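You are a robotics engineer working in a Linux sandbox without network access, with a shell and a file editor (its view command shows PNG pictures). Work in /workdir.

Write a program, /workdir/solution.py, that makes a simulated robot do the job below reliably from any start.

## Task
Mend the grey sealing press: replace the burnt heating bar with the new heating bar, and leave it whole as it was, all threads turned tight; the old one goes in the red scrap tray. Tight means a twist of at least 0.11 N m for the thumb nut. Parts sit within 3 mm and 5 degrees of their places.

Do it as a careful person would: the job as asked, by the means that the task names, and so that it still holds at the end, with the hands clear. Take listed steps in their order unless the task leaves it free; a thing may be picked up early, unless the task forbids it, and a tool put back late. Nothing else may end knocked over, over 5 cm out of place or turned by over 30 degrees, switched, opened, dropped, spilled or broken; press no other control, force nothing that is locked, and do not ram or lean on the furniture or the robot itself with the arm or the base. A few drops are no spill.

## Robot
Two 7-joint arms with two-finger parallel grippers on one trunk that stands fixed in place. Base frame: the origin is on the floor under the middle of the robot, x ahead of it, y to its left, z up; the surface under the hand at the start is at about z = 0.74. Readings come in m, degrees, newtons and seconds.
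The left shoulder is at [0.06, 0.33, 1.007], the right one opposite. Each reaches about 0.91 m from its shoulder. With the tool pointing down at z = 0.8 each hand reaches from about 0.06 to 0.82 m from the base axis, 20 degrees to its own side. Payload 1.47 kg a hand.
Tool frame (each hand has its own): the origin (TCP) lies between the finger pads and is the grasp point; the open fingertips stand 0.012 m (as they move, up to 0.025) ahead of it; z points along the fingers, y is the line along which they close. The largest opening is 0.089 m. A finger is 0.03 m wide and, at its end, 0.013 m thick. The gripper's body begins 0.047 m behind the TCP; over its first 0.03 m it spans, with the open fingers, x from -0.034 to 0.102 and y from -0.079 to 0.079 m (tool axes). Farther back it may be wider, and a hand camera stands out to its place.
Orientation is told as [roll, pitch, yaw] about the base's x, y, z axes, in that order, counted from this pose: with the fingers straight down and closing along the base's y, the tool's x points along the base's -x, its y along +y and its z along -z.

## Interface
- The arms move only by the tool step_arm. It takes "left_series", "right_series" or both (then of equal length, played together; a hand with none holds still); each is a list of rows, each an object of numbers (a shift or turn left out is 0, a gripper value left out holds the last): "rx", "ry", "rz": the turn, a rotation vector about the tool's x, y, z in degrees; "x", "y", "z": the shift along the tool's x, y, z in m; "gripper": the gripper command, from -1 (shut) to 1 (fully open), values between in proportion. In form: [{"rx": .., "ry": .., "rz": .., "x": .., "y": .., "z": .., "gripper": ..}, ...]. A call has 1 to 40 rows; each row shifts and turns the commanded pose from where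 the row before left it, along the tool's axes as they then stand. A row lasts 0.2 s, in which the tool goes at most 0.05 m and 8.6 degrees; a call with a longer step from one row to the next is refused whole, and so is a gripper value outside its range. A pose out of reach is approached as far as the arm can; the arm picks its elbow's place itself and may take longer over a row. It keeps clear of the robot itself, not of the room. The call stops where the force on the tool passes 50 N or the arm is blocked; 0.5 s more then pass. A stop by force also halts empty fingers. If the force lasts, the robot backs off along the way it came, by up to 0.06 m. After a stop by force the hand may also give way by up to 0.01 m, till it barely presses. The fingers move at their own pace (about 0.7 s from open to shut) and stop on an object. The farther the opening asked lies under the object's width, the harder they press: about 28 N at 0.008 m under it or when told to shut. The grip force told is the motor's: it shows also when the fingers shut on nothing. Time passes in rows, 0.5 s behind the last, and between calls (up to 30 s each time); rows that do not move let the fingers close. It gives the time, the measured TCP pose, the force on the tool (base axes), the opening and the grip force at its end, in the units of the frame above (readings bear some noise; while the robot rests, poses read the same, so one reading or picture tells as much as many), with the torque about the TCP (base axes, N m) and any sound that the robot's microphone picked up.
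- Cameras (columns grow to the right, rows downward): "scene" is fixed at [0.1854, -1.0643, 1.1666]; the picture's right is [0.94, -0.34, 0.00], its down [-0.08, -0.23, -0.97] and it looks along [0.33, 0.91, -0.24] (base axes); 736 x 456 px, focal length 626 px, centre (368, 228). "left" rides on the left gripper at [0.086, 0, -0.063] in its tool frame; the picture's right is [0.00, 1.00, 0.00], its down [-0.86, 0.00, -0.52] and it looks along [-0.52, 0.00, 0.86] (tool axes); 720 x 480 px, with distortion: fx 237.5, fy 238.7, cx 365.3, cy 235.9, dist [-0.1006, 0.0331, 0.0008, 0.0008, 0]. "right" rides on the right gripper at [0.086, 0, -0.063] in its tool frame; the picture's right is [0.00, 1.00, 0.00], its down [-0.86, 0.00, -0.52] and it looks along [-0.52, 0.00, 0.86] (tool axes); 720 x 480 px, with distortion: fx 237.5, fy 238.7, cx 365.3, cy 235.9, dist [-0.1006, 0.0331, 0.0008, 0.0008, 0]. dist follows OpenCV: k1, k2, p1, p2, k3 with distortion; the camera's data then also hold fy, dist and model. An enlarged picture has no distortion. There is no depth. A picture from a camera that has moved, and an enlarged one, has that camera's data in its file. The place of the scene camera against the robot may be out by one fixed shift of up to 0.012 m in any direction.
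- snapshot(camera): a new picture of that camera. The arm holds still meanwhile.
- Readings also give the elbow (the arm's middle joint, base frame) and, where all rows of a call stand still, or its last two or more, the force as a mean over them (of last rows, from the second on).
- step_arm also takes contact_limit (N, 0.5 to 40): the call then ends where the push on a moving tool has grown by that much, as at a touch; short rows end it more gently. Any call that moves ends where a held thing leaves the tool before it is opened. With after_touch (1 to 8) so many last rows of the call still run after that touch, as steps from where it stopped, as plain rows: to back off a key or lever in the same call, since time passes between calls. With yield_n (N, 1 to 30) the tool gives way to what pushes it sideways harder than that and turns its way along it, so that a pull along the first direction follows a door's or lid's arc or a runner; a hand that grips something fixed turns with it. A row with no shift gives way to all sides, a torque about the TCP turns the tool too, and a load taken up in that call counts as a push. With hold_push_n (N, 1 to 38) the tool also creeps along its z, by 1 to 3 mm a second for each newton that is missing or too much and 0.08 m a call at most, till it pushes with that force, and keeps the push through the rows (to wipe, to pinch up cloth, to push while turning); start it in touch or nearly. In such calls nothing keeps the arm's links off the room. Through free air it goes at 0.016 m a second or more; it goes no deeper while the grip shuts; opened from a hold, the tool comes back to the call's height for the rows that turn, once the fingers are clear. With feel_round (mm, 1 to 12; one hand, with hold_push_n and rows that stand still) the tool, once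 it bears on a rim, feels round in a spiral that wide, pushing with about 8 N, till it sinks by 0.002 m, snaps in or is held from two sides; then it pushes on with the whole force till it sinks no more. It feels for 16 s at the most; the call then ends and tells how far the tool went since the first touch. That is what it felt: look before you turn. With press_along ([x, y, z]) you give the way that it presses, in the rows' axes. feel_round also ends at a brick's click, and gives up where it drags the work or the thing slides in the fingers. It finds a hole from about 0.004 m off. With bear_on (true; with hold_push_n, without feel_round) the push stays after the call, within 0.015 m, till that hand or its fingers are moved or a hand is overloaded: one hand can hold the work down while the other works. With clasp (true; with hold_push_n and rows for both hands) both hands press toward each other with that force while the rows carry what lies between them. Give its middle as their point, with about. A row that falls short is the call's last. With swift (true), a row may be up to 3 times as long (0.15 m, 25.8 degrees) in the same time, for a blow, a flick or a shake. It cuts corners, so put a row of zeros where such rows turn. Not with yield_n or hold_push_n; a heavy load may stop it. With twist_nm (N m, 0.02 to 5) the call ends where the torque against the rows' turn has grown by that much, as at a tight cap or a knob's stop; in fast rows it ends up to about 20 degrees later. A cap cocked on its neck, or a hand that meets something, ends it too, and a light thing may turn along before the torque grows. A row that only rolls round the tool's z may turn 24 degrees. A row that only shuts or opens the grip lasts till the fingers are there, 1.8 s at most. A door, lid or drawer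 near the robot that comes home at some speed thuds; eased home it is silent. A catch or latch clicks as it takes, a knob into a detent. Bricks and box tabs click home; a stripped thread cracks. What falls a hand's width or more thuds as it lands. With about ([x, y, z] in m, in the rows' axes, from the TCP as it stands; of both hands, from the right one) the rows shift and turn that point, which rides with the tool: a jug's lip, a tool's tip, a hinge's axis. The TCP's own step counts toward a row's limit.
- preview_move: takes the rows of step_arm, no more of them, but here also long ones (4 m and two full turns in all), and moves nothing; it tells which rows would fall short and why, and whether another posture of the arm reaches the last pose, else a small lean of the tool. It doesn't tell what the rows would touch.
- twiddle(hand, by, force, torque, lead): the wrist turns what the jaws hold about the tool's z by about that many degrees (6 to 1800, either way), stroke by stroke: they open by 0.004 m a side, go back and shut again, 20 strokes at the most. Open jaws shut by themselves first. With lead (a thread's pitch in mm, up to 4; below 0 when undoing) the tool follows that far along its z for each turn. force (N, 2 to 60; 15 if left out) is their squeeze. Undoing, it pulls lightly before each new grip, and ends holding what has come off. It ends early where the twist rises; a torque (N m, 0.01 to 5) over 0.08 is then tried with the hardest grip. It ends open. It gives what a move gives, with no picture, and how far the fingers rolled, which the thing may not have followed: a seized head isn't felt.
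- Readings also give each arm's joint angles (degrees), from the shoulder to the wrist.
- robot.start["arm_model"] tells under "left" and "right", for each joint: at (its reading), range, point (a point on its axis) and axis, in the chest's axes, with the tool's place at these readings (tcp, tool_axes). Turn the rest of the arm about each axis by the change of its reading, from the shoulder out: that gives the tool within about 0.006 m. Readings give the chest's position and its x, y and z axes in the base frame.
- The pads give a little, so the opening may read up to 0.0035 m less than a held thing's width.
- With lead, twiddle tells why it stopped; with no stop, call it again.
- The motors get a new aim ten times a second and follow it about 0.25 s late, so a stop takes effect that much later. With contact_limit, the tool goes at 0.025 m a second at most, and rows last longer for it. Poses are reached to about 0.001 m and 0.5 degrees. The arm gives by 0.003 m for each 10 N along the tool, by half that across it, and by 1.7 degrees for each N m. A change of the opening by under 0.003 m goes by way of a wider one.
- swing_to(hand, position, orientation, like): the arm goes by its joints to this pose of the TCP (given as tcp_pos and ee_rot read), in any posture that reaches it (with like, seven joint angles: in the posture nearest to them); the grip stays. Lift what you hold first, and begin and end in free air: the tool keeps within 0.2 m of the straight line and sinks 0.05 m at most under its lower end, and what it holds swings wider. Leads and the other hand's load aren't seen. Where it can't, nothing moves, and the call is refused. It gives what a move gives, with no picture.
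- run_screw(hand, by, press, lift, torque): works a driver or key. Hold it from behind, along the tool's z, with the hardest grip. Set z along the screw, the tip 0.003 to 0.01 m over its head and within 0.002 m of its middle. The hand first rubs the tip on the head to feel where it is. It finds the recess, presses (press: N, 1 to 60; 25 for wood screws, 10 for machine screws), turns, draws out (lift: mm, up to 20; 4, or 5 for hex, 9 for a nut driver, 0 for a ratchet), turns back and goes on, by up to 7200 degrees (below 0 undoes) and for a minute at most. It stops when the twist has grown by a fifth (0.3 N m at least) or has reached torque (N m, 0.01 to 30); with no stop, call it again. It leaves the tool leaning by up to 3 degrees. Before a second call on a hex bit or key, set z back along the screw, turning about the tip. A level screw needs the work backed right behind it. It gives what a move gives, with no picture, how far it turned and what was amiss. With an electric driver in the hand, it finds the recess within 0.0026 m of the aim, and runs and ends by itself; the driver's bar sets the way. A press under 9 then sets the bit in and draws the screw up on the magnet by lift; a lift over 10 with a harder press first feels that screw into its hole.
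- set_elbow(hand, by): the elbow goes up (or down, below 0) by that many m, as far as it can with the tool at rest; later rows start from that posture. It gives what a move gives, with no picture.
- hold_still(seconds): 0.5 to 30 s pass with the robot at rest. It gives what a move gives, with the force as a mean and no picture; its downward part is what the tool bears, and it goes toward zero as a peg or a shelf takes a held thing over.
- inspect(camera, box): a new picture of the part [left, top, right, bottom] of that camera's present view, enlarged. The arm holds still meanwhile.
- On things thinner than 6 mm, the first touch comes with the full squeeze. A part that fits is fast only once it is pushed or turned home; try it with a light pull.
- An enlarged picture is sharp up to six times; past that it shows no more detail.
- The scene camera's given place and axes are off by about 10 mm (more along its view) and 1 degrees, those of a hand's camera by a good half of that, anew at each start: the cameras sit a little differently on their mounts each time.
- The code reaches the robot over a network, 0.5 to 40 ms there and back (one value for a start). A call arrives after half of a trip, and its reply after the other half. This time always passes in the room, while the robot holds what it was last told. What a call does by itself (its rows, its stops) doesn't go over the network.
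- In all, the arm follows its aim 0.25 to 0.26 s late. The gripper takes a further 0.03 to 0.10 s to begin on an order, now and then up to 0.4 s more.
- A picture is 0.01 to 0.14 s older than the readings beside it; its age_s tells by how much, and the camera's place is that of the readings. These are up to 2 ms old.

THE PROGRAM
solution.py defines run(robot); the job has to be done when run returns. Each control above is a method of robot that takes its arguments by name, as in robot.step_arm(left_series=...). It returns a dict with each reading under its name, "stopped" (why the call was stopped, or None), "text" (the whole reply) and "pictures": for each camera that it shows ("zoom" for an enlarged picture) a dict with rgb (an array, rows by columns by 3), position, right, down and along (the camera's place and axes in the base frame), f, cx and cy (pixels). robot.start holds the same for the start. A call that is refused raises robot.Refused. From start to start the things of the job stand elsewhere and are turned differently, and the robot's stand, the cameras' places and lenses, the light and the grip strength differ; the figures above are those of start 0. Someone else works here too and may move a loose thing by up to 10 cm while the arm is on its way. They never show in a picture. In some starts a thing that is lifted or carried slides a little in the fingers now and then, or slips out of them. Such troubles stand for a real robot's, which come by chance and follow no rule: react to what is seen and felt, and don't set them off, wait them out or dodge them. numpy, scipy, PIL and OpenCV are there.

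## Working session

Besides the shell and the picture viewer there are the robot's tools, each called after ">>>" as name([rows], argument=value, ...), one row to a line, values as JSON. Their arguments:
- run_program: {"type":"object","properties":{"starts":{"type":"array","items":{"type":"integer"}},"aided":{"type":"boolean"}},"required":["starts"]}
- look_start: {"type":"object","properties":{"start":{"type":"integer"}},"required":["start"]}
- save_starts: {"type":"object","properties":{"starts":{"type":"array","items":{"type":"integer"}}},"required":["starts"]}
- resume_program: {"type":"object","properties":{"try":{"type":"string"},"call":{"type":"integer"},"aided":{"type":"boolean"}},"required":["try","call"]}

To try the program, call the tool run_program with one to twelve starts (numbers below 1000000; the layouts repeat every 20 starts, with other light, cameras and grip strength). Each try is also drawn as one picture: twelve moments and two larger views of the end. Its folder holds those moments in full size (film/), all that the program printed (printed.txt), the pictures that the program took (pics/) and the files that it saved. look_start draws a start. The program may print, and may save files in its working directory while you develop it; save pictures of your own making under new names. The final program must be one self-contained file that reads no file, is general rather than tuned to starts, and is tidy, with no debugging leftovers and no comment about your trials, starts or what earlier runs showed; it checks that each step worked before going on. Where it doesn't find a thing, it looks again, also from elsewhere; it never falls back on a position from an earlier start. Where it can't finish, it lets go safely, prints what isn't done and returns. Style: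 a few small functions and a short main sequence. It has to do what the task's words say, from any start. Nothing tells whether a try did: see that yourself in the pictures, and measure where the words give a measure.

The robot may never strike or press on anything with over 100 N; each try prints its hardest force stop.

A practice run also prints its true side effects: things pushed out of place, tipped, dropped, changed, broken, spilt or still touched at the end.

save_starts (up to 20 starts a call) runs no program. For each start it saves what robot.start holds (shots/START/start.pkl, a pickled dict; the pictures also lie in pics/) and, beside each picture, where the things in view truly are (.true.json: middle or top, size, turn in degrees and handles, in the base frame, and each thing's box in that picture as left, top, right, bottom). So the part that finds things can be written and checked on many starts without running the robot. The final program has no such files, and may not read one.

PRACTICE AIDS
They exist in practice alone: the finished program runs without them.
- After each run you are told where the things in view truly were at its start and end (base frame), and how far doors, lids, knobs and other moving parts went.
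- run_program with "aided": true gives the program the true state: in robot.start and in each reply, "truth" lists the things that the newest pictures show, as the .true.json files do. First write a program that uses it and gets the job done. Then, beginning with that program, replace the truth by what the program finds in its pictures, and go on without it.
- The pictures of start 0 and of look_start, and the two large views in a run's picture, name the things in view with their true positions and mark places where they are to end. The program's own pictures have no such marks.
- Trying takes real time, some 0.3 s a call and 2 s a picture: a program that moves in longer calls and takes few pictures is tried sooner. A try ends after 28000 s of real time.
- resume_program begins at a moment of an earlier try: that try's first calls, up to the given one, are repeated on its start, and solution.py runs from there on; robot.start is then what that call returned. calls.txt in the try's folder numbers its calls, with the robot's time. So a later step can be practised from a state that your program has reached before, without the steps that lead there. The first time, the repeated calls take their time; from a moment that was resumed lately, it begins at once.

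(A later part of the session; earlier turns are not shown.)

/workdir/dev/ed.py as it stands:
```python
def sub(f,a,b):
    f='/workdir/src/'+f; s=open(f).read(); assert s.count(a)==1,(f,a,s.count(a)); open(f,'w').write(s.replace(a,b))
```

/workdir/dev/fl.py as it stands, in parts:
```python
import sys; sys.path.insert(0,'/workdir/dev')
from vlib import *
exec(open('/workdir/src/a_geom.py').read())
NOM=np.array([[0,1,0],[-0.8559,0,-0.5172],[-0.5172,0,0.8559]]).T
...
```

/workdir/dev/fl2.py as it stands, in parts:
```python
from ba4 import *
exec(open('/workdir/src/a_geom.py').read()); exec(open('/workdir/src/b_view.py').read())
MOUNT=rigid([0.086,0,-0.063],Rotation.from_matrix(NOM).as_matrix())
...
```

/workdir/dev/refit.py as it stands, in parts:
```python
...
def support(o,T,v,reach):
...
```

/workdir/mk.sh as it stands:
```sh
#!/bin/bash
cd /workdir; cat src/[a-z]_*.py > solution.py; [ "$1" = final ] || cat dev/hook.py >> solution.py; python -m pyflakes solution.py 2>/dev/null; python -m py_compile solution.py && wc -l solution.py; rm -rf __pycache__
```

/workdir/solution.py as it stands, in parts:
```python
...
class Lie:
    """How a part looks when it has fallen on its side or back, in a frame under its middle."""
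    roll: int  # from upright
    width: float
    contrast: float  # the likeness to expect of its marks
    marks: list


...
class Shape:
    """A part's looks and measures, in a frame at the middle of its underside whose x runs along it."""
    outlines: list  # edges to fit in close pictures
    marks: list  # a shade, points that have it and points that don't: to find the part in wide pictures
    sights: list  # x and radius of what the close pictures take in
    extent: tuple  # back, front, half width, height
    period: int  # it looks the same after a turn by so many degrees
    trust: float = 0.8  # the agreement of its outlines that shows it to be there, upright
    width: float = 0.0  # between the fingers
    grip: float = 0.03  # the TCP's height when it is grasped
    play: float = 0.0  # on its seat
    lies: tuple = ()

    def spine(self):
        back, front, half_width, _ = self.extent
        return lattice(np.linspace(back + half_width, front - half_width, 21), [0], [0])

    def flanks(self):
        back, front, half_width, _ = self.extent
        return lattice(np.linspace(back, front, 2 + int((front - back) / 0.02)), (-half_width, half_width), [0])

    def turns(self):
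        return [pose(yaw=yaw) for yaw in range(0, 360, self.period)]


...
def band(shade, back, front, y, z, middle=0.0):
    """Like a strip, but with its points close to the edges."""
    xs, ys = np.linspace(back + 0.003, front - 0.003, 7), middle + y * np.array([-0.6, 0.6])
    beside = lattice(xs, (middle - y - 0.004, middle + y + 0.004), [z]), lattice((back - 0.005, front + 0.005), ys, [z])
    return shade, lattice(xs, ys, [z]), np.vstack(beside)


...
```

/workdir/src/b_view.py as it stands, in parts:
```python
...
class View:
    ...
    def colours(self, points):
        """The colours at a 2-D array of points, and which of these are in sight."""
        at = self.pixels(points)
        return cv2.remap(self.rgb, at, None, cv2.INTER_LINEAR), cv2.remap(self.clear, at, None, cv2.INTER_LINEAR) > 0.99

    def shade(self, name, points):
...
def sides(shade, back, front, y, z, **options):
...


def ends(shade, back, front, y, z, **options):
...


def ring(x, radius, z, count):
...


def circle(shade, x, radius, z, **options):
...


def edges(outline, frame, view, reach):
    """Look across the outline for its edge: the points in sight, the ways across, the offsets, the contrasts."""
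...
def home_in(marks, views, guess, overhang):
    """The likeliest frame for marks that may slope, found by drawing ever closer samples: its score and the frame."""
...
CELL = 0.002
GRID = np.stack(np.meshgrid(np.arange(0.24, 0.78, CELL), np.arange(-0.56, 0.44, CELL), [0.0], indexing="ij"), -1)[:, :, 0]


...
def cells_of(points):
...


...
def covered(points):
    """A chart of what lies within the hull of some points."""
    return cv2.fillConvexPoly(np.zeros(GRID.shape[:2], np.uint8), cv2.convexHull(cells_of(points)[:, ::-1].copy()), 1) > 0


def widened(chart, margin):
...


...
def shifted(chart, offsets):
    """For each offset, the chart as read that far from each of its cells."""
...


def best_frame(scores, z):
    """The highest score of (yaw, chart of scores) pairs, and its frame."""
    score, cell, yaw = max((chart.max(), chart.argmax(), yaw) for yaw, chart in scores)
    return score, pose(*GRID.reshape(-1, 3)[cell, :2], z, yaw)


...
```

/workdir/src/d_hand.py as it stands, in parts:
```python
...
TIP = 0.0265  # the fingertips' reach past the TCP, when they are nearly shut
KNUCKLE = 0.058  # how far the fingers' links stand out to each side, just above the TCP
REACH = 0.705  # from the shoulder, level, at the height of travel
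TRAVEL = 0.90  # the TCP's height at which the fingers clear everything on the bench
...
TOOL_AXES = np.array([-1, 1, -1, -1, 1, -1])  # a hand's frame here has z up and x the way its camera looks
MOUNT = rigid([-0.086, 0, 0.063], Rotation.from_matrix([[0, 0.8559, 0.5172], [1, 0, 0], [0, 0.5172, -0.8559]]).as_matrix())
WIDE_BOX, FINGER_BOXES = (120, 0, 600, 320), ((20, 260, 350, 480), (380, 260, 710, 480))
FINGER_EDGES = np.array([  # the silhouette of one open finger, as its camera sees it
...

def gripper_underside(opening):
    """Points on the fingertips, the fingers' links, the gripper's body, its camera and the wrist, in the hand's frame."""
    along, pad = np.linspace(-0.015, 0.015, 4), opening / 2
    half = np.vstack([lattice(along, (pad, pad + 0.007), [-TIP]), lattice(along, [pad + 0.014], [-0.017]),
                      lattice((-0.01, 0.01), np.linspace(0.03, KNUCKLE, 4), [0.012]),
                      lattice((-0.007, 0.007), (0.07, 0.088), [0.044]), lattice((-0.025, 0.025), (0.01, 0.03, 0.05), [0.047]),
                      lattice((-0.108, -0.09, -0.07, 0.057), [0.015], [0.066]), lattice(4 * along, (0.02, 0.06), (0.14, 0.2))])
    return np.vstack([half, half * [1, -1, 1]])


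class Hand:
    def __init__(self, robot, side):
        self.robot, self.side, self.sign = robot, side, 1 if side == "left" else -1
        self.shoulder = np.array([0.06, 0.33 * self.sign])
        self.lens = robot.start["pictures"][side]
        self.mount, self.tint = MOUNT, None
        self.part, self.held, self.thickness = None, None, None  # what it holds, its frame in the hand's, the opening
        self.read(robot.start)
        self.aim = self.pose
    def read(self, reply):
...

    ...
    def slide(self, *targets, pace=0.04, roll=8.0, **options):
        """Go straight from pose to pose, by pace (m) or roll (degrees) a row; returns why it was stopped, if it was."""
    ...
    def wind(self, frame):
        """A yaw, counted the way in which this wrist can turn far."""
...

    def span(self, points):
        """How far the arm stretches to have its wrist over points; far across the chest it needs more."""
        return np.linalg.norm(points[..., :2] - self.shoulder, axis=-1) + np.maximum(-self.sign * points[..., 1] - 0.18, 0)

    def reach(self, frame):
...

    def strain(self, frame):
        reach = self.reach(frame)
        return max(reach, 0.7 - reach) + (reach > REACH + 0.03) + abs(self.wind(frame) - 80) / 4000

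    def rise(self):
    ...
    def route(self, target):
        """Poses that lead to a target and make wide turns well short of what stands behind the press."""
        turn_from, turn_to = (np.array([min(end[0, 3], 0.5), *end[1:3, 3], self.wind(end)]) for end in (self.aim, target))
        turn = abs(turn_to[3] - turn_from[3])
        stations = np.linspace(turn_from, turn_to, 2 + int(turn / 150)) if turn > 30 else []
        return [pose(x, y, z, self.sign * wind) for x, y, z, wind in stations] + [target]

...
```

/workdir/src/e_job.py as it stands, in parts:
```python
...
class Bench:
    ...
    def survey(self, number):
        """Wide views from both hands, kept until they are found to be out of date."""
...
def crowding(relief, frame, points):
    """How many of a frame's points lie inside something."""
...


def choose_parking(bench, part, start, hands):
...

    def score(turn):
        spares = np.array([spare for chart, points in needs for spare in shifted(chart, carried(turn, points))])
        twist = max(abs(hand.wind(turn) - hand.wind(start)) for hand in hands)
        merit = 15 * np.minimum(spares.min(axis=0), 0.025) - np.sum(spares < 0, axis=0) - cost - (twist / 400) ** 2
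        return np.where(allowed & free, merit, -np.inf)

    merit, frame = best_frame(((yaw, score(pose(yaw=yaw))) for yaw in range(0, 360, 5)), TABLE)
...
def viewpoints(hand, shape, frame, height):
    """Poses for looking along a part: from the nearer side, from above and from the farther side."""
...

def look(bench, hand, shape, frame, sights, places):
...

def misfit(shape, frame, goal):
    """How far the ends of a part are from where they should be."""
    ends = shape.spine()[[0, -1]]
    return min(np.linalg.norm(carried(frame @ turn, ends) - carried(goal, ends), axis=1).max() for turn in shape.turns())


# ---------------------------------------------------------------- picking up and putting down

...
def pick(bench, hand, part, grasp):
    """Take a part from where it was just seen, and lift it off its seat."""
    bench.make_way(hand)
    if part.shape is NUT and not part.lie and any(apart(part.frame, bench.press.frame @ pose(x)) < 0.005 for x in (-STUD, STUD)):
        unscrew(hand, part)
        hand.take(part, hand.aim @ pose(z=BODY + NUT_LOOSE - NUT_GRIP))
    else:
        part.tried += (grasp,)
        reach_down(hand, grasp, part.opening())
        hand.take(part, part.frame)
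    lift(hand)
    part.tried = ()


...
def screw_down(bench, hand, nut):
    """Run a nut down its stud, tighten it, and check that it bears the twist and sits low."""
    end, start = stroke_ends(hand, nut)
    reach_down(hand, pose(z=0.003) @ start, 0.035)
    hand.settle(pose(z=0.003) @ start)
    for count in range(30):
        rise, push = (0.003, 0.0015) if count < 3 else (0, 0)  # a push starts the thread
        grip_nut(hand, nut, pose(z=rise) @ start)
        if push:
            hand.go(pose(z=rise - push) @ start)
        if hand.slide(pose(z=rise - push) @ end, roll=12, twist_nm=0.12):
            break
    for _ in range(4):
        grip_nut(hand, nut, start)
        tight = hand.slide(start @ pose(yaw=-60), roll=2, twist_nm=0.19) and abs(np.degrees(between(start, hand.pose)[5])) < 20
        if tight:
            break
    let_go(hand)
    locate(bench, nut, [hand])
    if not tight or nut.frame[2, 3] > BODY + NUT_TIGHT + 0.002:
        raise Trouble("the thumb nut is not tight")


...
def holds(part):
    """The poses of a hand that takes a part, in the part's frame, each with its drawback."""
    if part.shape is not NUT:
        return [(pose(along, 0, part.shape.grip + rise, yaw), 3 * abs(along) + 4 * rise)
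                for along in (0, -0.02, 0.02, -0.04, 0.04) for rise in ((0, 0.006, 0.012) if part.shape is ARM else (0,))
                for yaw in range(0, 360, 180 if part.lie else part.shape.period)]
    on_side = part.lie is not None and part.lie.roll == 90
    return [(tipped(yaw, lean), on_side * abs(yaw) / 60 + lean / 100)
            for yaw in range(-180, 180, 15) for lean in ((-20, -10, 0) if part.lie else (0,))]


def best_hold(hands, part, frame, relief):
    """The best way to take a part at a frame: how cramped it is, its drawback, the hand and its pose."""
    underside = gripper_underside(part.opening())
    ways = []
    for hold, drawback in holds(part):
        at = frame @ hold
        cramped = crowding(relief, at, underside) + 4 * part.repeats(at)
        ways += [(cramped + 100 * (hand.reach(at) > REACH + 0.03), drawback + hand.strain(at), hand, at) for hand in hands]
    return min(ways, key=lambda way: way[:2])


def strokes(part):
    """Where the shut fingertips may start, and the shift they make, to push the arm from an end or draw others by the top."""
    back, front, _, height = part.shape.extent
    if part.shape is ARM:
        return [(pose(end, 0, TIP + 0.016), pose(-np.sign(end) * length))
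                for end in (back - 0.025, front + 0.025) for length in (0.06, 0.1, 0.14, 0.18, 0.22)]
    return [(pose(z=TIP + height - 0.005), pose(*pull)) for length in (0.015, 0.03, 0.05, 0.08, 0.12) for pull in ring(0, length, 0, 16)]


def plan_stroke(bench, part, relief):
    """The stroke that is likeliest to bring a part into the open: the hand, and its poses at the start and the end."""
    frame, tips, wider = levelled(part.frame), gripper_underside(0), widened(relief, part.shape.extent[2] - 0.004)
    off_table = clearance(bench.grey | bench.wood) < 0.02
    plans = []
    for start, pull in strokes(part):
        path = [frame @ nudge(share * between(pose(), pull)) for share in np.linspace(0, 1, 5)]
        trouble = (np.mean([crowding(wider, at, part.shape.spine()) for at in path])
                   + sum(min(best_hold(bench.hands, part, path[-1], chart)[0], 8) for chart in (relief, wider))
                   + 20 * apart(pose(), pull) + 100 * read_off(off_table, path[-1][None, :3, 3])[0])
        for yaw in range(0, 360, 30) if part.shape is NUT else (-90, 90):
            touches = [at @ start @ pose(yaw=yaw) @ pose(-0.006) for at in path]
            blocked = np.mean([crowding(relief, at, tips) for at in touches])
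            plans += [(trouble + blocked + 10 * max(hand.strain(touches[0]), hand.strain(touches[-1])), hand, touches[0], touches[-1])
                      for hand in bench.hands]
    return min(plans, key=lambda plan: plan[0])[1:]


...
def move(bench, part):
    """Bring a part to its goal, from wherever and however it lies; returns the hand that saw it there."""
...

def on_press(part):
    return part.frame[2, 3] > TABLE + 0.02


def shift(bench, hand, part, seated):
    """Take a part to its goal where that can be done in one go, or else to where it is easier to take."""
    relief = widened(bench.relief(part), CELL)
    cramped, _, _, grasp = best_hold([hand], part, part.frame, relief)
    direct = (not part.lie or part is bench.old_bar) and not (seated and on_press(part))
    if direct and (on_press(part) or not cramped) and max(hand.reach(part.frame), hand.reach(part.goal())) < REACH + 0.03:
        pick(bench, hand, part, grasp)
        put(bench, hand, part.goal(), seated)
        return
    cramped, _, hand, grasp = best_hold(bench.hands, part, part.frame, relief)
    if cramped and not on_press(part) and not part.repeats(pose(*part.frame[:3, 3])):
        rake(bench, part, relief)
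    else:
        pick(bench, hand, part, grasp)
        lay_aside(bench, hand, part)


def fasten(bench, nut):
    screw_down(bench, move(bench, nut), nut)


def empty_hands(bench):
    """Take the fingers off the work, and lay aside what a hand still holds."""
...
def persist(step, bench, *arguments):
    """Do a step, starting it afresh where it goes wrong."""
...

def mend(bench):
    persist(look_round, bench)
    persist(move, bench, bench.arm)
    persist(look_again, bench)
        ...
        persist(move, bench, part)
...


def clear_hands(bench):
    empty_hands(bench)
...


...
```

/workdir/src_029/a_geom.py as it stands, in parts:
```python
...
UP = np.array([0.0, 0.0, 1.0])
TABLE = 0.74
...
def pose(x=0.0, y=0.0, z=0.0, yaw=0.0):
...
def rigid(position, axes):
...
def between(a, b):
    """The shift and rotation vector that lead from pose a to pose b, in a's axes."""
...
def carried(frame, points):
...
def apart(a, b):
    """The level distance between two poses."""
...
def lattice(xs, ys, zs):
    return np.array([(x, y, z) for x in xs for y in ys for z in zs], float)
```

```bash
cd /workdir; cp -r src src_031pre; cd dev; cat > /tmp/p4.py <<'EOF'
import sys; sys.path.insert(0,'/workdir/dev')
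from ed import sub
# ---- geometry, views
sub('a_geom.py', '''    return np.array([(x, y, z) for x in xs for y in ys for z in zs], float)

''', '''    return np.array([(x, y, z) for x in xs for y in ys for z in zs], float)
''') if open('/workdir/src/a_geom.py').read().endswith('float)\n\n') else None
sub('b_view.py', '''GRID = np.stack(np.meshgrid(np.arange(0.24, 0.78, CELL), np.arange(-0.56, 0.44, CELL), [0.0], indexing="ij"), -1)[:, :, 0]
''', '''GRID = np.array([lattice([x], np.arange(-0.56, 0.44, CELL), [0]) for x in np.arange(0.24, 0.78, CELL)])
''')
sub('b_view.py', '''    return cv2.fillConvexPoly(np.zeros(GRID.shape[:2], np.uint8), cv2.convexHull(cells_of(points)[:, ::-1].copy()), 1) > 0
''', '''    hull = cv2.convexHull(cells_of(points)[:, ::-1].copy())
    return cv2.fillConvexPoly(np.zeros(GRID.shape[:2], np.uint8), hull, 1) > 0
''')
sub('b_view.py', '''    def score(turn):
        return np.min([sum(shifted(chart, carried(turn, on))) / len(on) - sum(shifted(chart, carried(turn, off))) / len(off)
                       for chart, (_, on, off) in zip(charts, marks)], axis=0)

    return best_frame(((yaw, score(pose(yaw=yaw)) / contrast + bias) for yaw in range(0, period, 3 if period > 90 else period)), z)
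''', '''    def mean(chart, yaw, points):
        return sum(shifted(chart, carried(pose(yaw=yaw), points))) / len(points)

    def score(yaw):
        contrasts = [mean(chart, yaw, on) - mean(chart, yaw, off) for chart, (_, on, off) in zip(charts, marks)]
        return np.min(contrasts, axis=0) / contrast + bias

    return best_frame(score, range(0, period, 3) if period > 90 else [0], z)
''')
sub('b_view.py', '''def best_frame(scores, z):
    """The highest score of (yaw, chart of scores) pairs, and its frame."""
    score, cell, yaw = max((chart.max(), chart.argmax(), yaw) for yaw, chart in scores)
    return score, pose(*GRID.reshape(-1, 3)[cell, :2], z, yaw)
''', '''def best_frame(score, yaws, z):
    """The highest score in the charts that a function gives for some yaws, and its frame."""
    best, cell, yaw = max((chart.max(), chart.argmax(), yaw) for yaw, chart in zip(yaws, map(score, yaws)))
    return best, pose(*GRID.reshape(-1, 3)[cell, :2], z, yaw)
''')
sub('b_view.py', '''        return cv2.remap(self.rgb, at, None, cv2.INTER_LINEAR), cv2.remap(self.clear, at, None, cv2.INTER_LINEAR) > 0.99
''', '''        rgb, clear = (cv2.remap(layer, at, None, cv2.INTER_LINEAR) for layer in (self.rgb, self.clear))
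        return rgb, clear > 0.99
''')
# ---- hand
sub('d_hand.py', '''MOUNT = rigid([-0.086, 0, 0.063], Rotation.from_matrix([[0, 0.8559, 0.5172], [1, 0, 0], [0, 0.5172, -0.8559]]).as_matrix())
''', '''CAMERA_AXES = Rotation.from_matrix([[0, 0.8559, 0.5172], [1, 0, 0], [0, 0.5172, -0.8559]])
MOUNT = rigid([-0.086, 0, 0.063], CAMERA_AXES.as_matrix())
''')
s=open('/workdir/src/d_hand.py').read()
a=s.index('def gripper_underside'); b=s.index('class Hand:')
s=s[:a]+'''def gripper_underside(opening):
    """Points on what of a hand may meet things below it, in its frame."""
    along, pad = np.linspace(-0.015, 0.015, 4), opening / 2
    half = np.vstack([
        lattice(along, (pad, pad + 0.007), [-TIP]), lattice(along, [pad + 0.014], [-0.017]),  # finger
        lattice((-0.01, 0.01), np.linspace(0.03, KNUCKLE, 4), [0.012]),  # links
        lattice((-0.007, 0.007), (0.07, 0.088), [0.044]), lattice((-0.025, 0.025), (0.01, 0.03, 0.05), [0.047]),  # body
        lattice((-0.108, -0.09, -0.07, 0.057), [0.015], [0.066]),  # camera
        lattice(4 * along, (0.02, 0.06), (0.14, 0.2))])  # wrist
    return np.vstack([half, half * [1, -1, 1]])


'''+s[b:]
open('/workdir/src/d_hand.py','w').write(s)
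sub('d_hand.py', '''        return np.linalg.norm(points[..., :2] - self.shoulder, axis=-1) + np.maximum(-self.sign * points[..., 1] - 0.18, 0)
''', '''        across = np.maximum(-self.sign * points[..., 1] - 0.18, 0)
        return np.linalg.norm(points[..., :2] - self.shoulder, axis=-1) + across
''')
sub('d_hand.py', '''        turn_from, turn_to = (np.array([min(end[0, 3], 0.5), *end[1:3, 3], self.wind(end)]) for end in (self.aim, target))
        turn = abs(turn_to[3] - turn_from[3])
        stations = np.linspace(turn_from, turn_to, 2 + int(turn / 150)) if turn > 30 else []
''', '''        first, last = (np.array([min(end[0, 3], 0.5), *end[1:3, 3], self.wind(end)]) for end in (self.aim, target))
        turn = abs(last[3] - first[3])
        stations = np.linspace(first, last, 2 + int(turn / 150)) if turn > 30 else []
''')
sub('d_hand.py', '''    def strain(self, frame):
        reach = self.reach(frame)
        return max(reach, 0.7 - reach) + (reach > REACH + 0.03) + abs(self.wind(frame) - 80) / 4000
''', '''    def reaches(self, frame):
        return self.reach(frame) < REACH + 0.03

    def strain(self, frame):
        reach = self.reach(frame)
        return max(reach, 0.7 - reach) + (not self.reaches(frame)) + abs(self.wind(frame) - 80) / 4000
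''')
EOF
python /tmp/p4.py
cat > /workdir/src/c_parts.py <<'EOF'


# ---------------------------------------------------------------- the parts

@dataclass(eq=False)
class Lie:
    """How a part looks when it has fallen on its side or back, in a frame under its middle."""
    roll: int  # from upright
    width: float
    contrast: float  # the likeness to expect of its marks
    marks: list


@dataclass(eq=False)
class Shape:
    """A part's looks and measures, in a frame at the middle of its underside whose x runs along it."""
    outlines: list  # edges to fit in close pictures
    marks: list  # a shade, points that have it and points that don't: to find the part in wide pictures
    sights: list  # x and radius of what the close pictures take in
    extent: tuple  # back, front, half width, height
    period: int = 180  # it looks the same after a turn by so many degrees
    trust: float = 0.8  # the agreement of its outlines that shows it to be there, upright
    width: float = 0.0  # between the fingers
    grip: float = 0.03  # the TCP's height when it is grasped
    play: float = 0.0  # on its seat
    lies: tuple = ()

    def spine(self):
        back, front, half_width, _ = self.extent
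        return lattice(np.linspace(back + half_width, front - half_width, 21), [0], [0])

    def flanks(self):
        back, front, half_width, _ = self.extent
        return lattice(np.linspace(back, front, 2 + int((front - back) / 0.02)), (-half_width, half_width), [0])

    def turns(self):
        return [pose(yaw=yaw) for yaw in range(0, 360, self.period)]

    def misfit(self, frame, goal):
        """How far its ends are from where they should be."""
        tips = self.spine()[[0, -1]]
        gaps = [carried(frame @ turn, tips) - carried(goal, tips) for turn in self.turns()]
        return np.linalg.norm(gaps, axis=-1).max(axis=1).min()


@dataclass(eq=False)
class Part:
    name: str
    shape: Shape
    levels: tuple  # the heights at which it may stand
    support: "Part" = None  # what it belongs on in the end
    place: np.ndarray = None  # and where, in the frame of that
    frame: np.ndarray = None  # where it was last seen
    lie: Lie = None  # how it lay then, if not upright
    parking: np.ndarray = None  # where it is to lie meanwhile
    tried: tuple = ()  # poses at which the fingers have failed to get it

    def seat(self):
        return self.support.frame @ self.place

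    def goal(self):
        return self.seat() if self.parking is None else self.parking

    def aloft(self):
        """Whether it lies on the press, or on something else that is high."""
        return self.frame[2, 3] > TABLE + 0.02

    def opening(self):
        return (self.lie or self.shape).width + 0.014

    def repeats(self, at):
        """How often about the same pose has been tried."""
        return sum(np.linalg.norm((at - old)[:3, 3]) < 0.005 and abs(at[:, 0] @ old[:, 0]) > 0.9 for old in self.tried)


def corners(frame, extent):
    back, front, half_width, height = extent
    return carried(frame, lattice((back, front), (-half_width, half_width), (0, height)))


def spot(x, radius, margin, z):
    return "brass", ring(x, radius, z, 6), ring(x, radius + margin, z, 10)


def eyelet(x):
    return "brass", ring(x, 0.003, 0.009, 6), lattice(np.linspace(0.6 * x, 0.88 * x, 4), [0], [0.009])


def strip(shade, back, front, y, z):
    xs = np.linspace(back + 0.005, front - 0.005, 7)
    beside = lattice(xs, (-y - 0.008, y + 0.008), [z])
    beyond = lattice((back - 0.008, front + 0.008), np.linspace(-y, y, 5), [z])
    return shade, lattice(xs, (0.005 - y, y - 0.005), [z]), np.vstack([beside, beyond])


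def band(shade, back, front, y, z, middle=0.0):
    """Like a strip, but with its points close to the edges."""
    xs, ys = np.linspace(back + 0.003, front - 0.003, 7), middle + y * np.array([-0.6, 0.6])
    beside = lattice(xs, (middle - y - 0.004, middle + y + 0.004), [z])
    beyond = lattice((back - 0.005, front + 0.005), ys, [z])
    return shade, lattice(xs, ys, [z]), np.vstack([beside, beyond])


def joined(mark, on, off):
    return mark[0], np.vstack([mark[1], on]), np.vstack([mark[2], off])


BODY = 0.792  # the top of the press's body, whose frame lies there, with x toward the forks
PIN, STUD, FORK = 0.082, 0.116, 0.17  # along the press
NUT_TIGHT, NUT_LOOSE, ARM_SEAT = 0.003, 0.008, 0.012  # above the body
HANDLE, KNURL = dict(wall=0.008, rounding=0.0087), dict(wall=0.0102, rounding=0.0007)
TABS = (-0.122, -0.108, 0.108, 0.122)  # along the cover

ARM = Shape(
    outlines=[sides("black", -0.135, -0.07, 0.01, 0.0371, **HANDLE),
              ends("black", -0.141, -0.064, 0.009, 0.0371, **HANDLE)],
    marks=[strip("black", -0.147, -0.057, 0.018, 0.04),
           ("green", lattice(np.linspace(-0.03, 0.12, 8), (-0.006, 0.006), [0.033]), ring(-0.2, 0.02, 0.033, 8))],
    sights=[(-0.1, 0.055)], extent=(-0.15, 0.185, 0.019, 0.045), period=360, trust=0.72, width=0.031, grip=0.034,
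    lies=(Lie(180, 0.036, 0.7, [band("black", -0.148, -0.11, 0.018, 0.015), band("red", -0.095, 0.095, 0.0095, 0.042)]),
          *(Lie(90 * side, 0.042, 0.6, [band("black", -0.148, -0.057, 0.014, 0.028, -side * 0.01),
                                        band("green", -0.05, 0.185, 0.012, 0.03, -side * 0.005)]) for side in (-1, 1))))
COVER = Shape(
    outlines=[sides("cloth", -0.093, 0.093, 0.0115, 0.0117), ends("cloth", -0.0978, 0.0978, 0.009, 0.0117)],
    marks=[strip("cloth", -0.098, 0.098, 0.012, 0.012)],
    sights=[(-0.085, 0.035), (0.085, 0.035)], extent=(-0.129, 0.129, 0.013, 0.012),
    trust=0.88, width=0.0253, grip=0.0275, play=0.0015,
    lies=(Lie(180, 0.025, 0.95, [band("cloth", -0.096, 0.096, 0.009, 0.007)]),
          Lie(90, 0.012, 0.5, [joined(band("pale", -0.098, 0.098, 0.006, 0.025),
                                      lattice(TABS, [0.0048], [0.024]), lattice(TABS, [-0.0048], [0.024]))])))
NEW_BAR, OLD_BAR = (Shape(
    outlines=[circle("brass", x, 0.005, 0.0094) for x in (-PIN, PIN)],
    marks=[eyelet(-PIN), eyelet(PIN), strip(shade, -0.07, 0.07, 0.008, 0.009)],
    sights=[(-PIN, 0.02), (PIN, 0.02)], extent=(-0.092, 0.092, 0.007, 0.009), width=0.0139, grip=0.027, play=0.001,
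    lies=(Lie(90, 0.014, 0.6, [band(shade, -0.092, 0.092, 0.006, 0.011)]),)) for shade in ("pale", "dim"))
NUT = Shape(
    outlines=[circle("brass", 0, 0.0106, 0.0148, **KNURL)],
    marks=[spot(0, 0.006, 0.016, 0.012)],
    sights=[(0, 0.025)], extent=(-0.012, 0.012, 0.012, 0.016), period=10, trust=0.65, width=0.0225, grip=0.0315,
    lies=(Lie(180, 0.023, 0.8, [("brass", ring(0, 0.01, 0.006, 16), ring(0, 0.0155, 0.006, 16))]),
          Lie(90, 0.023, 0.8, [("brass",
                                np.vstack([lattice((-0.004, 0, 0.004), (-0.0098, 0.0098), [0.011]),
                                           lattice([0.0095], (-0.006, 0, 0.006), [0.011])]),
                                np.vstack([lattice((-0.0095, 0.0155), (-0.007, 0, 0.007), [0.011]),
                                           lattice([0], (-0.015, 0.015), [0.011]),
                                           lattice([0.0105], (-0.011, 0.011), [0.011])]))])))
TRAY = Shape(
    outlines=[sides("red", -0.105, 0.105, 0.0424, 0.021, wall=0.016),
              ends("red", -0.1224, 0.1224, 0.028, 0.021, wall=0.016)],
    marks=[strip("red", -0.125, 0.125, 0.046, 0.015)],
    sights=[(-0.085, 0.07), (0.085, 0.07)], extent=(-0.123, 0.123, 0.043, 0.022))
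PINS = Shape(  # what shows where the press stands when it is bare
    outlines=[circle("brass", x, 0.002, 0.006, wall=0.006) for x in (-PIN, PIN)],
    marks=[spot(x, 0.001, 0.007, 0.003) for x in (-PIN, PIN)],
    sights=NEW_BAR.sights, extent=NEW_BAR.extent)
NUTS = Shape(  # and when its nuts are on
    outlines=[circle("brass", x, 0.0106, NUT_TIGHT + 0.0148, **KNURL) for x in (-STUD, STUD)],
    marks=[spot(x, 0.006, 0.016, NUT_TIGHT + 0.012) for x in (-STUD, STUD)],
    sights=[(-STUD, 0.025), (STUD, 0.025)], extent=COVER.extent)
PRESS_BLOCKS = ((-0.148, 0.187, 0.041, 0), (-0.135, -0.095, 0.049, -0.015),  # body, knob
                (0.157, 0.187, 0.028, 0.047), (-0.119, -0.113, 0.003, 0.012), (0.113, 0.119, 0.003, 0.012))  # forks, studs
CARD, TRAY_FLOOR = (-0.06, 0.06, 0.025, 0.012), (-0.118, 0.118, 0.038, 0.004)
EOF
python - <<'EOF'
import re
f='/workdir/src/e_job.py'; s=open(f).read()
s=re.sub(r'carried\(([\w.]+), corners\(([\w.]+)\)\)', r'corners(\1, \2)', s)
s=s.replace('''def on_press(part):
    return part.frame[2, 3] > TABLE + 0.02


''','')
s=re.sub(r'on_press\((\w+)\)', r'\1.aloft()', s)
a=s.index('def misfit('); b=s.index('# ---------------------------------------------------------------- picking up')
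s=s[:a]+s[b:]
s=re.sub(r'misfit\(([\w.]+), ', r'\1.misfit(', s)
open(f,'w').write(s)
EOF
cat /workdir/src/e_job.py | sed -n 1,250p
```

```text
# ---------------------------------------------------------------- the bench, and the room on it

TALL = TABLE + 0.1  # the height to allow for things that are not known
STATIONS = ((0.52, 0.2, 1.08, 0), (0.62, 0.17, 1.08, -90), (0.47, 0.12, 1.02, 0), (0.58, 0.26, 1.04, 0))  # of the left hand


class Bench:
    """The two hands, and what is known of the things before them."""

    def __init__(self, robot):
        self.robot = robot
        self.hands = [Hand(robot, side) for side in ("left", "right")]
        self.press, self.tray = Part("press", NUTS, (BODY,)), Part("scrap tray", TRAY, (TABLE,))
        self.arm = Part("press arm", ARM, (BODY + ARM_SEAT, TABLE), self.press, pose(z=ARM_SEAT))
        self.nuts = [Part("thumb nut", NUT, (TABLE, BODY + NUT_LOOSE, BODY + NUT_TIGHT), self.press, pose(x, 0, NUT_LOOSE))
                     for x in (-STUD, STUD)]
        self.cover = Part("cloth cover", COVER, (TABLE, BODY), self.press, pose())
        self.new_bar = Part("new heating bar", NEW_BAR, (TABLE + CARD[3], TABLE, BODY), self.press, pose())
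        self.old_bar = Part("burnt heating bar", OLD_BAR, (TABLE + TRAY_FLOOR[3], TABLE, BODY), self.tray, pose(z=TRAY_FLOOR[3]))
        self.parts = [self.arm, *self.nuts, self.cover, self.new_bar, self.old_bar]
        self.views = {}
        self.grey = self.wood = self.bay = self.ground = None  # charts of the table

    def station(self, hand, number):
        x, y, z, yaw = STATIONS[number]
        return pose(x, y * hand.sign, z, yaw * hand.sign)

    def survey(self, number):
        """Wide views from both hands, kept until they are found to be out of date."""
        if number not in self.views:
            for hand in sorted(self.hands, key=lambda hand: hand.pose[2, 3]):
                hand.travel(self.station(hand, number))
                hand.rest()
            self.views[number] = [hand.view(WIDE_BOX) for hand in self.hands]
        return self.views[number]

    def make_way(self, hand):
        for other in self.hands:
            if other is not hand or abs(hand.joints[2]) > 45:
                other.withdraw()

    def chart_table(self):
        """Chart the bare table and the press's own bay, which ends at a yellow line; anything else may be tall."""
        views = self.survey(0)
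        self.grey, self.wood = bare_table(views)
        if self.grey.mean() < 0.05:
            raise Trouble("the cameras do not make out the bench")
        yellow = np.median(mean_shade("brass", views, GRID + UP * TABLE), axis=0) * (GRID[0, :, 1] > 0)
        self.bay = GRID[..., 1] < GRID[0, yellow.argmax(), 1]
        front, right = GRID[self.grey].min(axis=0)[:2]
        self.grey |= self.bay & (GRID[..., 1] > right) & (GRID[..., 0] > front + 0.015) & (GRID[..., 0] < self.press.frame[0, 3])
        flat = self.grey | self.wood | (GRID[..., 0] < front)
        for part, margin in ((self.press, 0.07), (self.tray, 0)):
            flat |= widened(covered(corners(part.frame, part.shape.extent)), margin) > 0
        self.ground = np.where(widened(flat, 0.02), TABLE, TALL)
        self.ground[covered(corners(self.new_bar.frame, CARD))] = TABLE + CARD[3]

    def lookalikes(self, part):
        """The frames of the other parts that might be taken for a part."""
        strips = (self.cover, self.new_bar, self.old_bar)
        if part in strips:
            return [other.frame for other in strips if other is not part and not other.aloft()]
        return [other.frame for other in self.nuts if other is not part and part in self.nuts]

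    def relief(self, without):
        """A chart of how high everything but one part stands."""
        chart = self.ground.copy()
        for extent in (TRAY.extent, TRAY_FLOOR):
            chart[covered(corners(self.tray.frame, extent))] = TABLE + extent[3]
        blocks = [(self.press.frame, extent) for extent in PRESS_BLOCKS]
        blocks += [(part.frame, part.shape.extent) for part in self.parts if part is not without]
        for frame, extent in blocks:
            chart = np.maximum(chart, covered(corners(frame, extent)) * (frame[2, 3] + extent[3]))
        return chart


def crowding(relief, frame, points):
    """How many of a frame's points lie inside something."""
    points = carried(frame, points)
    return np.sum(read_off(relief, points) > points[:, 2] + 0.004)


def choose_parking(bench, part, start, hands):
    """A frame near a start where one of some hands can lay a part down, and it is easy to take up again."""
    shape, relief = part.shape, bench.relief(part)
    free = (relief == TABLE) & ((bench.grey | bench.wood) if part is bench.arm else widened(bench.grey, 0.006) > 0)
    for other in bench.parts:
        if other is not part and other.parking is not None:
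            free &= ~covered(corners(other.parking, other.shape.extent))
    room, underside = clearance(free), gripper_underside(shape.width + 0.02)
    needs = ((room - 0.004, np.vstack([shape.flanks(), underside[underside[:, 2] == -0.017]])),
             (clearance(relief < TABLE + 0.035) - 0.006, underside[np.abs(underside[:, 1]) == KNUCKLE]))
    at_hand, handy = (np.any([hand.span(GRID) < REACH - 0.02 for hand in group], axis=0)
                      for group in (hands, in_reach(bench.hands, part.seat())))
    allowed = at_hand & (widened(~bench.bay, 0.09) == 0) & (distances(carried(bench.press.frame, [FORK, 0, 0])) > 0.13)
    cost = distances(start[:, 3]) + 8 * np.maximum(GRID[..., 0] - 0.62, 0) + 2 * ~handy

    def score(turn):
        spares = np.array([spare for chart, points in needs for spare in shifted(chart, carried(turn, points))])
        twist = max(abs(hand.wind(turn) - hand.wind(start)) for hand in hands)
        merit = 15 * np.minimum(spares.min(axis=0), 0.025) - np.sum(spares < 0, axis=0) - cost - (twist / 400) ** 2
        return np.where(allowed & free, merit, -np.inf)

    merit, frame = best_frame(((yaw, score(pose(yaw=yaw))) for yaw in range(0, 360, 5)), TABLE)
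    if merit == -np.inf:
        raise Trouble(f"there is no room to lay the {part.name} down")
    return frame


def in_reach(hands, frame):
    """The hands that reach a frame with ease, or else the nearest."""
    return [hand for hand in hands if hand.reach(frame) < REACH] or [min(hands, key=lambda hand: hand.reach(frame))]


# ---------------------------------------------------------------- finding things

LOOSE, FLAT, IN_FINGERS = (0.01, 0.01, 0.003, 1, 1, 5), (0.01, 0.01, 0, 0, 0, 5), (0.001, 0.0005, 0.006, 0.3, 0.3, 0.5)
FALLEN_LEVELS = (TABLE, TABLE + 0.012, TABLE + 0.03, BODY, BODY + 0.012)


def odds(bench, part, z, barred):
    """A chart that favours places near a part's last one, and rules out those where it can't be."""
    chart = -sum(distances(frame[:, 3]) < 0.02 for frame in barred if abs(frame[2, 3] - z) < 0.02)
    if part.frame is None:
        return chart
    if part.support:
        relief = bench.relief(part)
        buried = -widened(-relief, CELL) > z + 0.008
        afloat = widened(np.where(bench.ground == TALL, TABLE, relief), part.shape.extent[1] / 2) < z - 0.02
        taken = sum(distances(frame[:, 3]) < 0.016 + part.shape.extent[1] / 4 for frame in bench.lookalikes(part))
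        chart = chart - (buried | afloat) - taken
    return chart - np.interp(distances(part.frame[:, 3]), (0, 0.11, 0.22, 1), (0, 0.04, 0.28, 0.5))


def candidates(bench, part, views, fallen, barred):
    """For each way in which a part may stand or lie, its best score and place in wide views."""
    for lie in part.shape.lies if fallen else [None]:
        for z in FALLEN_LEVELS if fallen else part.levels[:1] if part.frame is None else part.levels:
            marks, contrast = (lie.marks, lie.contrast) if lie else (part.shape.marks, 1)
            yield *search(marks, part.shape.period, views, z, odds(bench, part, z, barred), contrast), lie


def likeliest(bench, part, views, fallen):
    """The two frames at which wide views show a part best, upright or fallen, each with its lie."""
    barred = []
    for _ in range(2):
        score, frame, lie = max(candidates(bench, part, views, fallen, barred), key=lambda candidate: candidate[0])
        if score < 0.15:
            break
        if part.frame is not None:
            frame = min((frame @ turn for turn in part.shape.turns()), key=lambda f: abs(between(part.frame, f)[5]))
        yield frame, lie
        barred.append(frame)


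def sightings(bench, part):
    """Where something like a part stands, lies or leans, as seen from one station after another."""
    for number in range(len(STATIONS)):
        views = bench.survey(number)
        yield from likeliest(bench, part, views, False)
        if part.support and part.frame is not None:
            yield from likeliest(bench, part, views, True)
            yield from ((frame, part.shape.lies[0]) for frame, _ in likeliest(bench, part, views, False))
    raise Trouble(f"the {part.name} is not to be found")


def grasp_for(hands, shape, *frames):
    """The hand that gets at a part most easily at all of these frames, and its upright pose for the first of them."""
    def grasps(hand, frame):
        return sorted((levelled(frame) @ turn @ pose(z=shape.grip) for turn in shape.turns()), key=hand.strain)

    hand = min(hands, key=lambda hand: max(hand.strain(grasps(hand, frame)[0]) for frame in frames))
    return hand, grasps(hand, frames[0])[0]


def viewpoints(hand, shape, frame, height):
    """Poses for looking along a part: from the nearer side, from above and from the farther side."""
    grasp = grasp_for([hand], shape, frame)[1]
    above = hand.nearest(pose(*grasp[:2, 3], height, yaw_of(grasp)) @ pose(shape.sights[0][0] + 0.056))
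    near, far = sorted((above @ pose(y=side * 0.06) for side in (-1, 1)), key=hand.reach)
    return hand.nearest(near), above, hand.nearest(far)


def look(bench, hand, shape, frame, sights, places):
    bench.make_way(hand)
    views = []
    for viewpoint in places:
        hand.travel(viewpoint)
        views += hand.close_views(shape, frame, sights)
    return views


def inspect(bench, hand, part, guess):
    """The exact frame of a part that stands upright near a guess, or None."""
    shape = part.shape
    views = look(bench, hand, shape, guess, shape.sights, viewpoints(hand, shape, guess, TRAVEL)[:2])
    frame = best_fit(shape.outlines, views, guess, FLAT if part is bench.press else LOOSE)
    level = pose(*frame[:2, 3], min(part.levels, key=lambda z: abs(z - frame[2, 3])), yaw_of(frame))
    if shape.misfit(frame, level) < 0.002:
        frame = fit(shape.outlines, views, level, FLAT, 0.002)
    if shape is NUT and roughness(views, frame @ pose(z=shape.extent[3]), 0.007) > 0.05:  # only its top is plain
        return None
    return frame if frame[2, 3] > TABLE - 0.004 and agreement(shape.outlines, frame, views) > shape.trust else None


def peer(bench, hand, part, guess):
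    """The frame and the lie of a part that lies anyhow near a guess; the lie is None where it isn't there."""
    shape = part.shape
    views = look(bench, hand, shape, guess, [(0, shape.extent[1] + 0.03)], viewpoints(hand, shape, guess, TRAVEL + 0.03))
    relief = -widened(-bench.relief(part), CELL)
    best = 0.75, guess, None
    for lie, yaw in itertools.product(shape.lies, (0, 180)):
        score, frame = home_in(lie.marks, views, guess @ pose(yaw=yaw), -shape.spine()[0, 0])
        if score / lie.contrast > best[0] and crowding(relief, frame, shape.spine() + 0.004 * UP) < 0.6 * len(shape.spine()):
            best = score / lie.contrast, frame if shape is not NUT else levelled(frame), lie
    return best[1:]


def locate(bench, part, hands, *goals):
    """Find a part where it was last seen, or else anywhere; returns the hand that found it."""
    bench.views.clear()
    for guess, lie in itertools.chain([(part.frame, part.lie)], sightings(bench, part)):
        hand = grasp_for(hands, part.shape, guess, *goals)[0]
        if lie or hand.reach(guess) > REACH:
            hand = grasp_for(bench.hands, part.shape, guess)[0]
        if lie:
            guess, lie = peer(bench, hand, part, guess)
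            if not lie:
                continue
        frame = inspect(bench, hand, part, guess)
        if any(part.shape.misfit(guess if frame is None else frame, other) < 0.009 + part.shape.extent[1] / 4
               for other in bench.lookalikes(part)):
            continue
        if frame is not None:
            if part is not bench.press or part.shape.misfit(frame, part.frame) > part.shape.play:
                part.frame, part.lie = frame, None
            return hand
        if lie:
            part.frame, part.lie = guess, lie
            return hand


# ---------------------------------------------------------------- picking up and putting down

def reach_down(hand, grasp, opening):
    hand.travel(grasp)
    hand.grip(opening)
    hand.go(pose(z=0.025) @ grasp, pace=0.01, contact_limit=10)
```

```bash
cd /workdir/dev; cat > /tmp/p5.py <<'EOF'
import sys; sys.path.insert(0,'/workdir/dev')
from ed import sub
E='e_job.py'
sub(E,'''STATIONS = ((0.52, 0.2, 1.08, 0), (0.62, 0.17, 1.08, -90), (0.47, 0.12, 1.02, 0), (0.58, 0.26, 1.04, 0))  # of the left hand
''','''STATIONS = ((0.52, 0.2, 1.08, 0), (0.62, 0.17, 1.08, -90),  # where the left hand takes wide views; the right mirrors it
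            (0.47, 0.12, 1.02, 0), (0.58, 0.26, 1.04, 0))
''')
sub(E,'''        self.nuts = [Part("thumb nut", NUT, (TABLE, BODY + NUT_LOOSE, BODY + NUT_TIGHT), self.press, pose(x, 0, NUT_LOOSE))
                     for x in (-STUD, STUD)]
''','''        self.nuts = [Part("thumb nut", NUT, (TABLE, BODY + NUT_LOOSE, BODY + NUT_TIGHT), self.press,
                          pose(x, 0, NUT_LOOSE)) for x in (-STUD, STUD)]
''')
sub(E,'''(TABLE + TRAY_FLOOR[3], TABLE, BODY), self.tray, pose(z=TRAY_FLOOR[3]))''','''(TABLE + TRAY_FLOOR[3], TABLE, BODY), self.tray,
                            pose(z=TRAY_FLOOR[3]))''')
sub(E,'''        views = self.survey(0)
        self.grey, self.wood''','''        views, x, y = self.survey(0), GRID[..., 0], GRID[..., 1]
        self.grey, self.wood''')
sub(E,'''* (GRID[0, :, 1] > 0)
        self.bay = GRID[..., 1] < GRID[0, yellow.argmax(), 1]
''','''* (y[0] > 0)
        self.bay = y < y[0, yellow.argmax()]
''')
sub(E,'''self.bay & (GRID[..., 1] > right) & (GRID[..., 0] > front + 0.015) & (GRID[..., 0] < self.press.frame[0, 3])
        flat = self.grey | self.wood | (GRID[..., 0] < front)''','''self.bay & (y > right) & (x > front + 0.015) & (x < self.press.frame[0, 3])
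        flat = self.grey | self.wood | (x < front)''')
sub(E,'''    def score(turn):
        spares =''','''    def score(yaw):
        turn = pose(yaw=yaw)
        spares =''')
sub(E,"best_frame(((yaw, score(pose(yaw=yaw))) for yaw in range(0, 360, 5)), TABLE)","best_frame(score, range(0, 360, 5), TABLE)")
sub(E,'''LOOSE, FLAT, IN_FINGERS = (0.01, 0.01, 0.003, 1, 1, 5), (0.01, 0.01, 0, 0, 0, 5), (0.001, 0.0005, 0.006, 0.3, 0.3, 0.5)
''','''LOOSE = (0.01, 0.01, 0.003, 1, 1, 5)  # by how much a part may be off from a guess, in m and degrees
FLAT = (0.01, 0.01, 0, 0, 0, 5)
IN_FINGERS = (0.001, 0.0005, 0.006, 0.3, 0.3, 0.5)
''')
sub(E,'''    shape = part.shape
    views = look(bench, hand, shape, guess, [(0, shape.extent[1] + 0.03)], viewpoints(hand, shape, guess, TRAVEL + 0.03))
    relief = -widened(-bench.relief(part), CELL)
    best = 0.75, guess, None
    for lie, yaw in itertools.product(shape.lies, (0, 180)):
        score, frame = home_in(lie.marks, views, guess @ pose(yaw=yaw), -shape.spine()[0, 0])
        if score / lie.contrast > best[0] and crowding(relief, frame, shape.spine() + 0.004 * UP) < 0.6 * len(shape.spine()):
''','''    shape, spine, relief = part.shape, part.shape.spine(), -widened(-bench.relief(part), CELL)
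    places = viewpoints(hand, shape, guess, TRAVEL + 0.03)
    views = look(bench, hand, shape, guess, [(0, shape.extent[1] + 0.03)], places)
    best = 0.75, guess, None
    for lie, yaw in itertools.product(shape.lies, (0, 180)):
        score, frame = home_in(lie.marks, views, guess @ pose(yaw=yaw), -spine[0, 0])
        if score / lie.contrast > best[0] and crowding(relief, frame, spine + 0.004 * UP) < 0.6 * len(spine):
''')
sub(E,'''    if part.shape is NUT and not part.lie and any(apart(part.frame, bench.press.frame @ pose(x)) < 0.005 for x in (-STUD, STUD)):
''','''    if part in bench.nuts and not part.lie and any(apart(part.frame, nut.seat()) < 0.005 for nut in bench.nuts):
''')
sub(E,'''        tight = hand.slide(start @ pose(yaw=-60), roll=2, twist_nm=0.19) and abs(np.degrees(between(start, hand.pose)[5])) < 20
        if tight:
''','''        stopped = hand.slide(start @ pose(yaw=-60), roll=2, twist_nm=0.19)
        if tight := stopped and abs(between(start, hand.pose)[5]) < np.radians(20):
''')
sub(E,'''        return [(pose(along, 0, part.shape.grip + rise, yaw), 3 * abs(along) + 4 * rise)
                for along in (0, -0.02, 0.02, -0.04, 0.04) for rise in ((0, 0.006, 0.012) if part.shape is ARM else (0,))
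                for yaw in range(0, 360, 180 if part.lie else part.shape.period)]
''','''        rises = (0, 0.006, 0.012) if part.shape is ARM else (0,)
        yaws = range(0, 360, 180 if part.lie else part.shape.period)
        return [(pose(along, 0, part.shape.grip + rise, yaw), 3 * abs(along) + 4 * rise)
                for along, rise, yaw in itertools.product((0, -0.02, 0.02, -0.04, 0.04), rises, yaws)]
''')
sub(E,"100 * (hand.reach(at) > REACH + 0.03)","100 * (not hand.reaches(at))")
sub(E,"max(hand.reach(part.frame), hand.reach(part.goal())) < REACH + 0.03:","hand.reaches(part.frame) and hand.reaches(part.goal()):")
sub(E,'''    """Where the shut fingertips may start, and the shift they make, to push the arm from an end or draw others by the top."""
''','''    """Starts and shifts for the shut fingertips, which push the arm from an end and draw other parts by their top."""
''')
sub(E,'''    return [(pose(z=TIP + height - 0.005), pose(*pull)) for length in (0.015, 0.03, 0.05, 0.08, 0.12) for pull in ring(0, length, 0, 16)]
''','''    return [(pose(z=TIP + height - 0.005), pose(*pull))
            for length in (0.015, 0.03, 0.05, 0.08, 0.12) for pull in ring(0, length, 0, 16)]
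''')
sub(E,'''            touches = [at @ start @ pose(yaw=yaw) @ pose(-0.006) for at in path]
            blocked = np.mean([crowding(relief, at, tips) for at in touches])
            plans += [(trouble + blocked + 10 * max(hand.strain(touches[0]), hand.strain(touches[-1])), hand, touches[0], touches[-1])
                      for hand in bench.hands]
''','''            way = [at @ start @ pose(yaw=yaw) @ pose(-0.006) for at in path]
            blocked = np.mean([crowding(relief, at, tips) for at in way])
            for hand in bench.hands:
                plans.append((trouble + blocked + 10 * max(map(hand.strain, way)), hand, way[0], way[-1]))
''')
s=open('/workdir/src/'+E).read()
a=s.index('def mend(bench):'); b=s.index('def clear_hands(')
s=s[:a]+'''def refit(bench, part, landmarks):
    """Put a part on the press, whose place is told by what is uppermost on it by then."""
    part.parking, bench.press.shape = None, landmarks
    hand = move(bench, part)
    if part.shape is NUT:
        screw_down(bench, hand, part)


def mend(bench):
    persist(look_round, bench)
    persist(move, bench, bench.arm)
    persist(look_again, bench)
    for part in (*bench.nuts, bench.cover, bench.old_bar):
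        persist(move, bench, part)
    persist(refit, bench, bench.new_bar, PINS)
    persist(refit, bench, bench.cover, NEW_BAR)
    for nut in bench.nuts:
        persist(refit, bench, nut, COVER)
    persist(refit, bench, bench.arm, NUTS)


'''+s[b:]
s=s.replace('''def fasten(bench, nut):
    screw_down(bench, move(bench, nut), nut)


''','')
open('/workdir/src/'+E,'w').write(s)
EOF
python /tmp/p5.py; cd ..; awk 'length>120 {print FILENAME":"FNR": "$0}' src/*.py; ./mk.sh; sed -n '/picking up and putting down/,$p' src/e_job.py | sed -n '/the job/,$p'
```

```text
src/c_parts.py:161:                 (0.157, 0.187, 0.028, 0.047), (-0.119, -0.113, 0.003, 0.012), (0.113, 0.119, 0.003, 0.012))  # forks, studs
1449 solution.py
# ---------------------------------------------------------------- the job

ATTEMPTS, SHIFTS = 8, 8


def move(bench, part):
    """Bring a part to its goal, from wherever and however it lies; returns the hand that saw it there."""
    support = part.support if part.parking is None else None
    seated = support is bench.press
    within = 0.028 if not seated else 0.003 if part is bench.arm else 0.007
    for _ in range(SHIFTS):
        hand = locate(bench, part, bench.hands, part.goal())
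        upright = not part.lie or support is bench.tray
        down = not support or carried(part.frame, part.shape.spine())[:, 2].max() < part.seat()[2, 3] + within / 3
        if upright and down and part.shape.misfit(part.frame, part.goal()) < within:
            return hand
        if upright and support and not (seated and part.aloft()):
            locate(bench, support, [hand])
            hand = locate(bench, part, bench.hands, part.goal())
        shift(bench, hand, part, seated)
    raise Trouble(f"the {part.name} is not in its place")


def shift(bench, hand, part, seated):
    """Take a part to its goal where that can be done in one go, or else to where it is easier to take."""
    relief = widened(bench.relief(part), CELL)
    cramped, _, _, grasp = best_hold([hand], part, part.frame, relief)
    direct = (not part.lie or part is bench.old_bar) and not (seated and part.aloft())
    if direct and (part.aloft() or not cramped) and hand.reaches(part.frame) and hand.reaches(part.goal()):
        pick(bench, hand, part, grasp)
        put(bench, hand, part.goal(), seated)
        return
    cramped, _, hand, grasp = best_hold(bench.hands, part, part.frame, relief)
    if cramped and not part.aloft() and not part.repeats(pose(*part.frame[:3, 3])):
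        rake(bench, part, relief)
    else:
        pick(bench, hand, part, grasp)
        lay_aside(bench, hand, part)


def empty_hands(bench):
    """Take the fingers off the work, and lay aside what a hand still holds."""
    for hand in sorted(bench.hands, key=lambda hand: hand.part is not None):
        if hand.part:
            bench.make_way(hand)
            lift(hand)
            lay_down(bench, hand)
        let_go(hand)


def persist(step, bench, *arguments):
    """Do a step, starting it afresh where it goes wrong."""
    for attempt in range(ATTEMPTS):
        try:
            if attempt:
                empty_hands(bench)
            return step(bench, *arguments)
        except (Trouble, bench.robot.Refused) as trouble:
            if attempt == ATTEMPTS - 1:
                raise
            print(f"{trouble}; trying again")


def note_press(bench):
    """Note where the parts are that are still on the press."""
    for nut in bench.nuts:
        nut.frame = nut.seat() @ pose(z=NUT_TIGHT - NUT_LOOSE)
    bench.cover.frame = bench.old_bar.frame = bench.press.frame


def plan_parking(bench, parts):
    for part in parts:
        part.parking = choose_parking(bench, part, part.frame, in_reach(bench.hands, part.frame))


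def look_round(bench):
    """Calibrate the cameras, find the press, the new bar and the tray, and plan where to lay parts down."""
    for hand in bench.hands:
        hand.calibrate(bench.station(hand, 0))
    bench.views.clear()
    for part in (bench.arm, bench.new_bar, bench.tray):
        part.frame = None
        part.frame = next(sightings(bench, part))[0]
    bench.press.frame = bench.arm.frame @ pose(z=-ARM_SEAT)
    note_press(bench)
    bench.chart_table()
    plan_parking(bench, [bench.cover, bench.arm])


def look_again(bench):
    """With the arm off, measure where the press stands, and plan where to lay the other parts."""
    for part in (bench.tray, bench.press):
        locate(bench, part, bench.hands)
    note_press(bench)
    plan_parking(bench, [bench.cover, *bench.nuts])


def refit(bench, part, landmarks):
    """Put a part on the press, whose place is told by what is uppermost on it by then."""
    part.parking, bench.press.shape = None, landmarks
    hand = move(bench, part)
    if part.shape is NUT:
        screw_down(bench, hand, part)


def mend(bench):
    persist(look_round, bench)
    persist(move, bench, bench.arm)
    persist(look_again, bench)
    for part in (*bench.nuts, bench.cover, bench.old_bar):
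        persist(move, bench, part)
    persist(refit, bench, bench.new_bar, PINS)
    persist(refit, bench, bench.cover, NEW_BAR)
    for nut in bench.nuts:
        persist(refit, bench, nut, COVER)
    persist(refit, bench, bench.arm, NUTS)


def clear_hands(bench):
    empty_hands(bench)
    for hand in bench.hands:
        hand.withdraw()


def run(robot):
    bench = Bench(robot)
    try:
        mend(bench)
        print("The press is mended, and the burnt bar is in the scrap tray.")
    except (Trouble, robot.Refused) as trouble:
        print(f"The press is not mended: {trouble}.")
    try:
        persist(clear_hands, bench)
    except (Trouble, robot.Refused) as trouble:
        print(f"The hands are not clear: {trouble}.")
```

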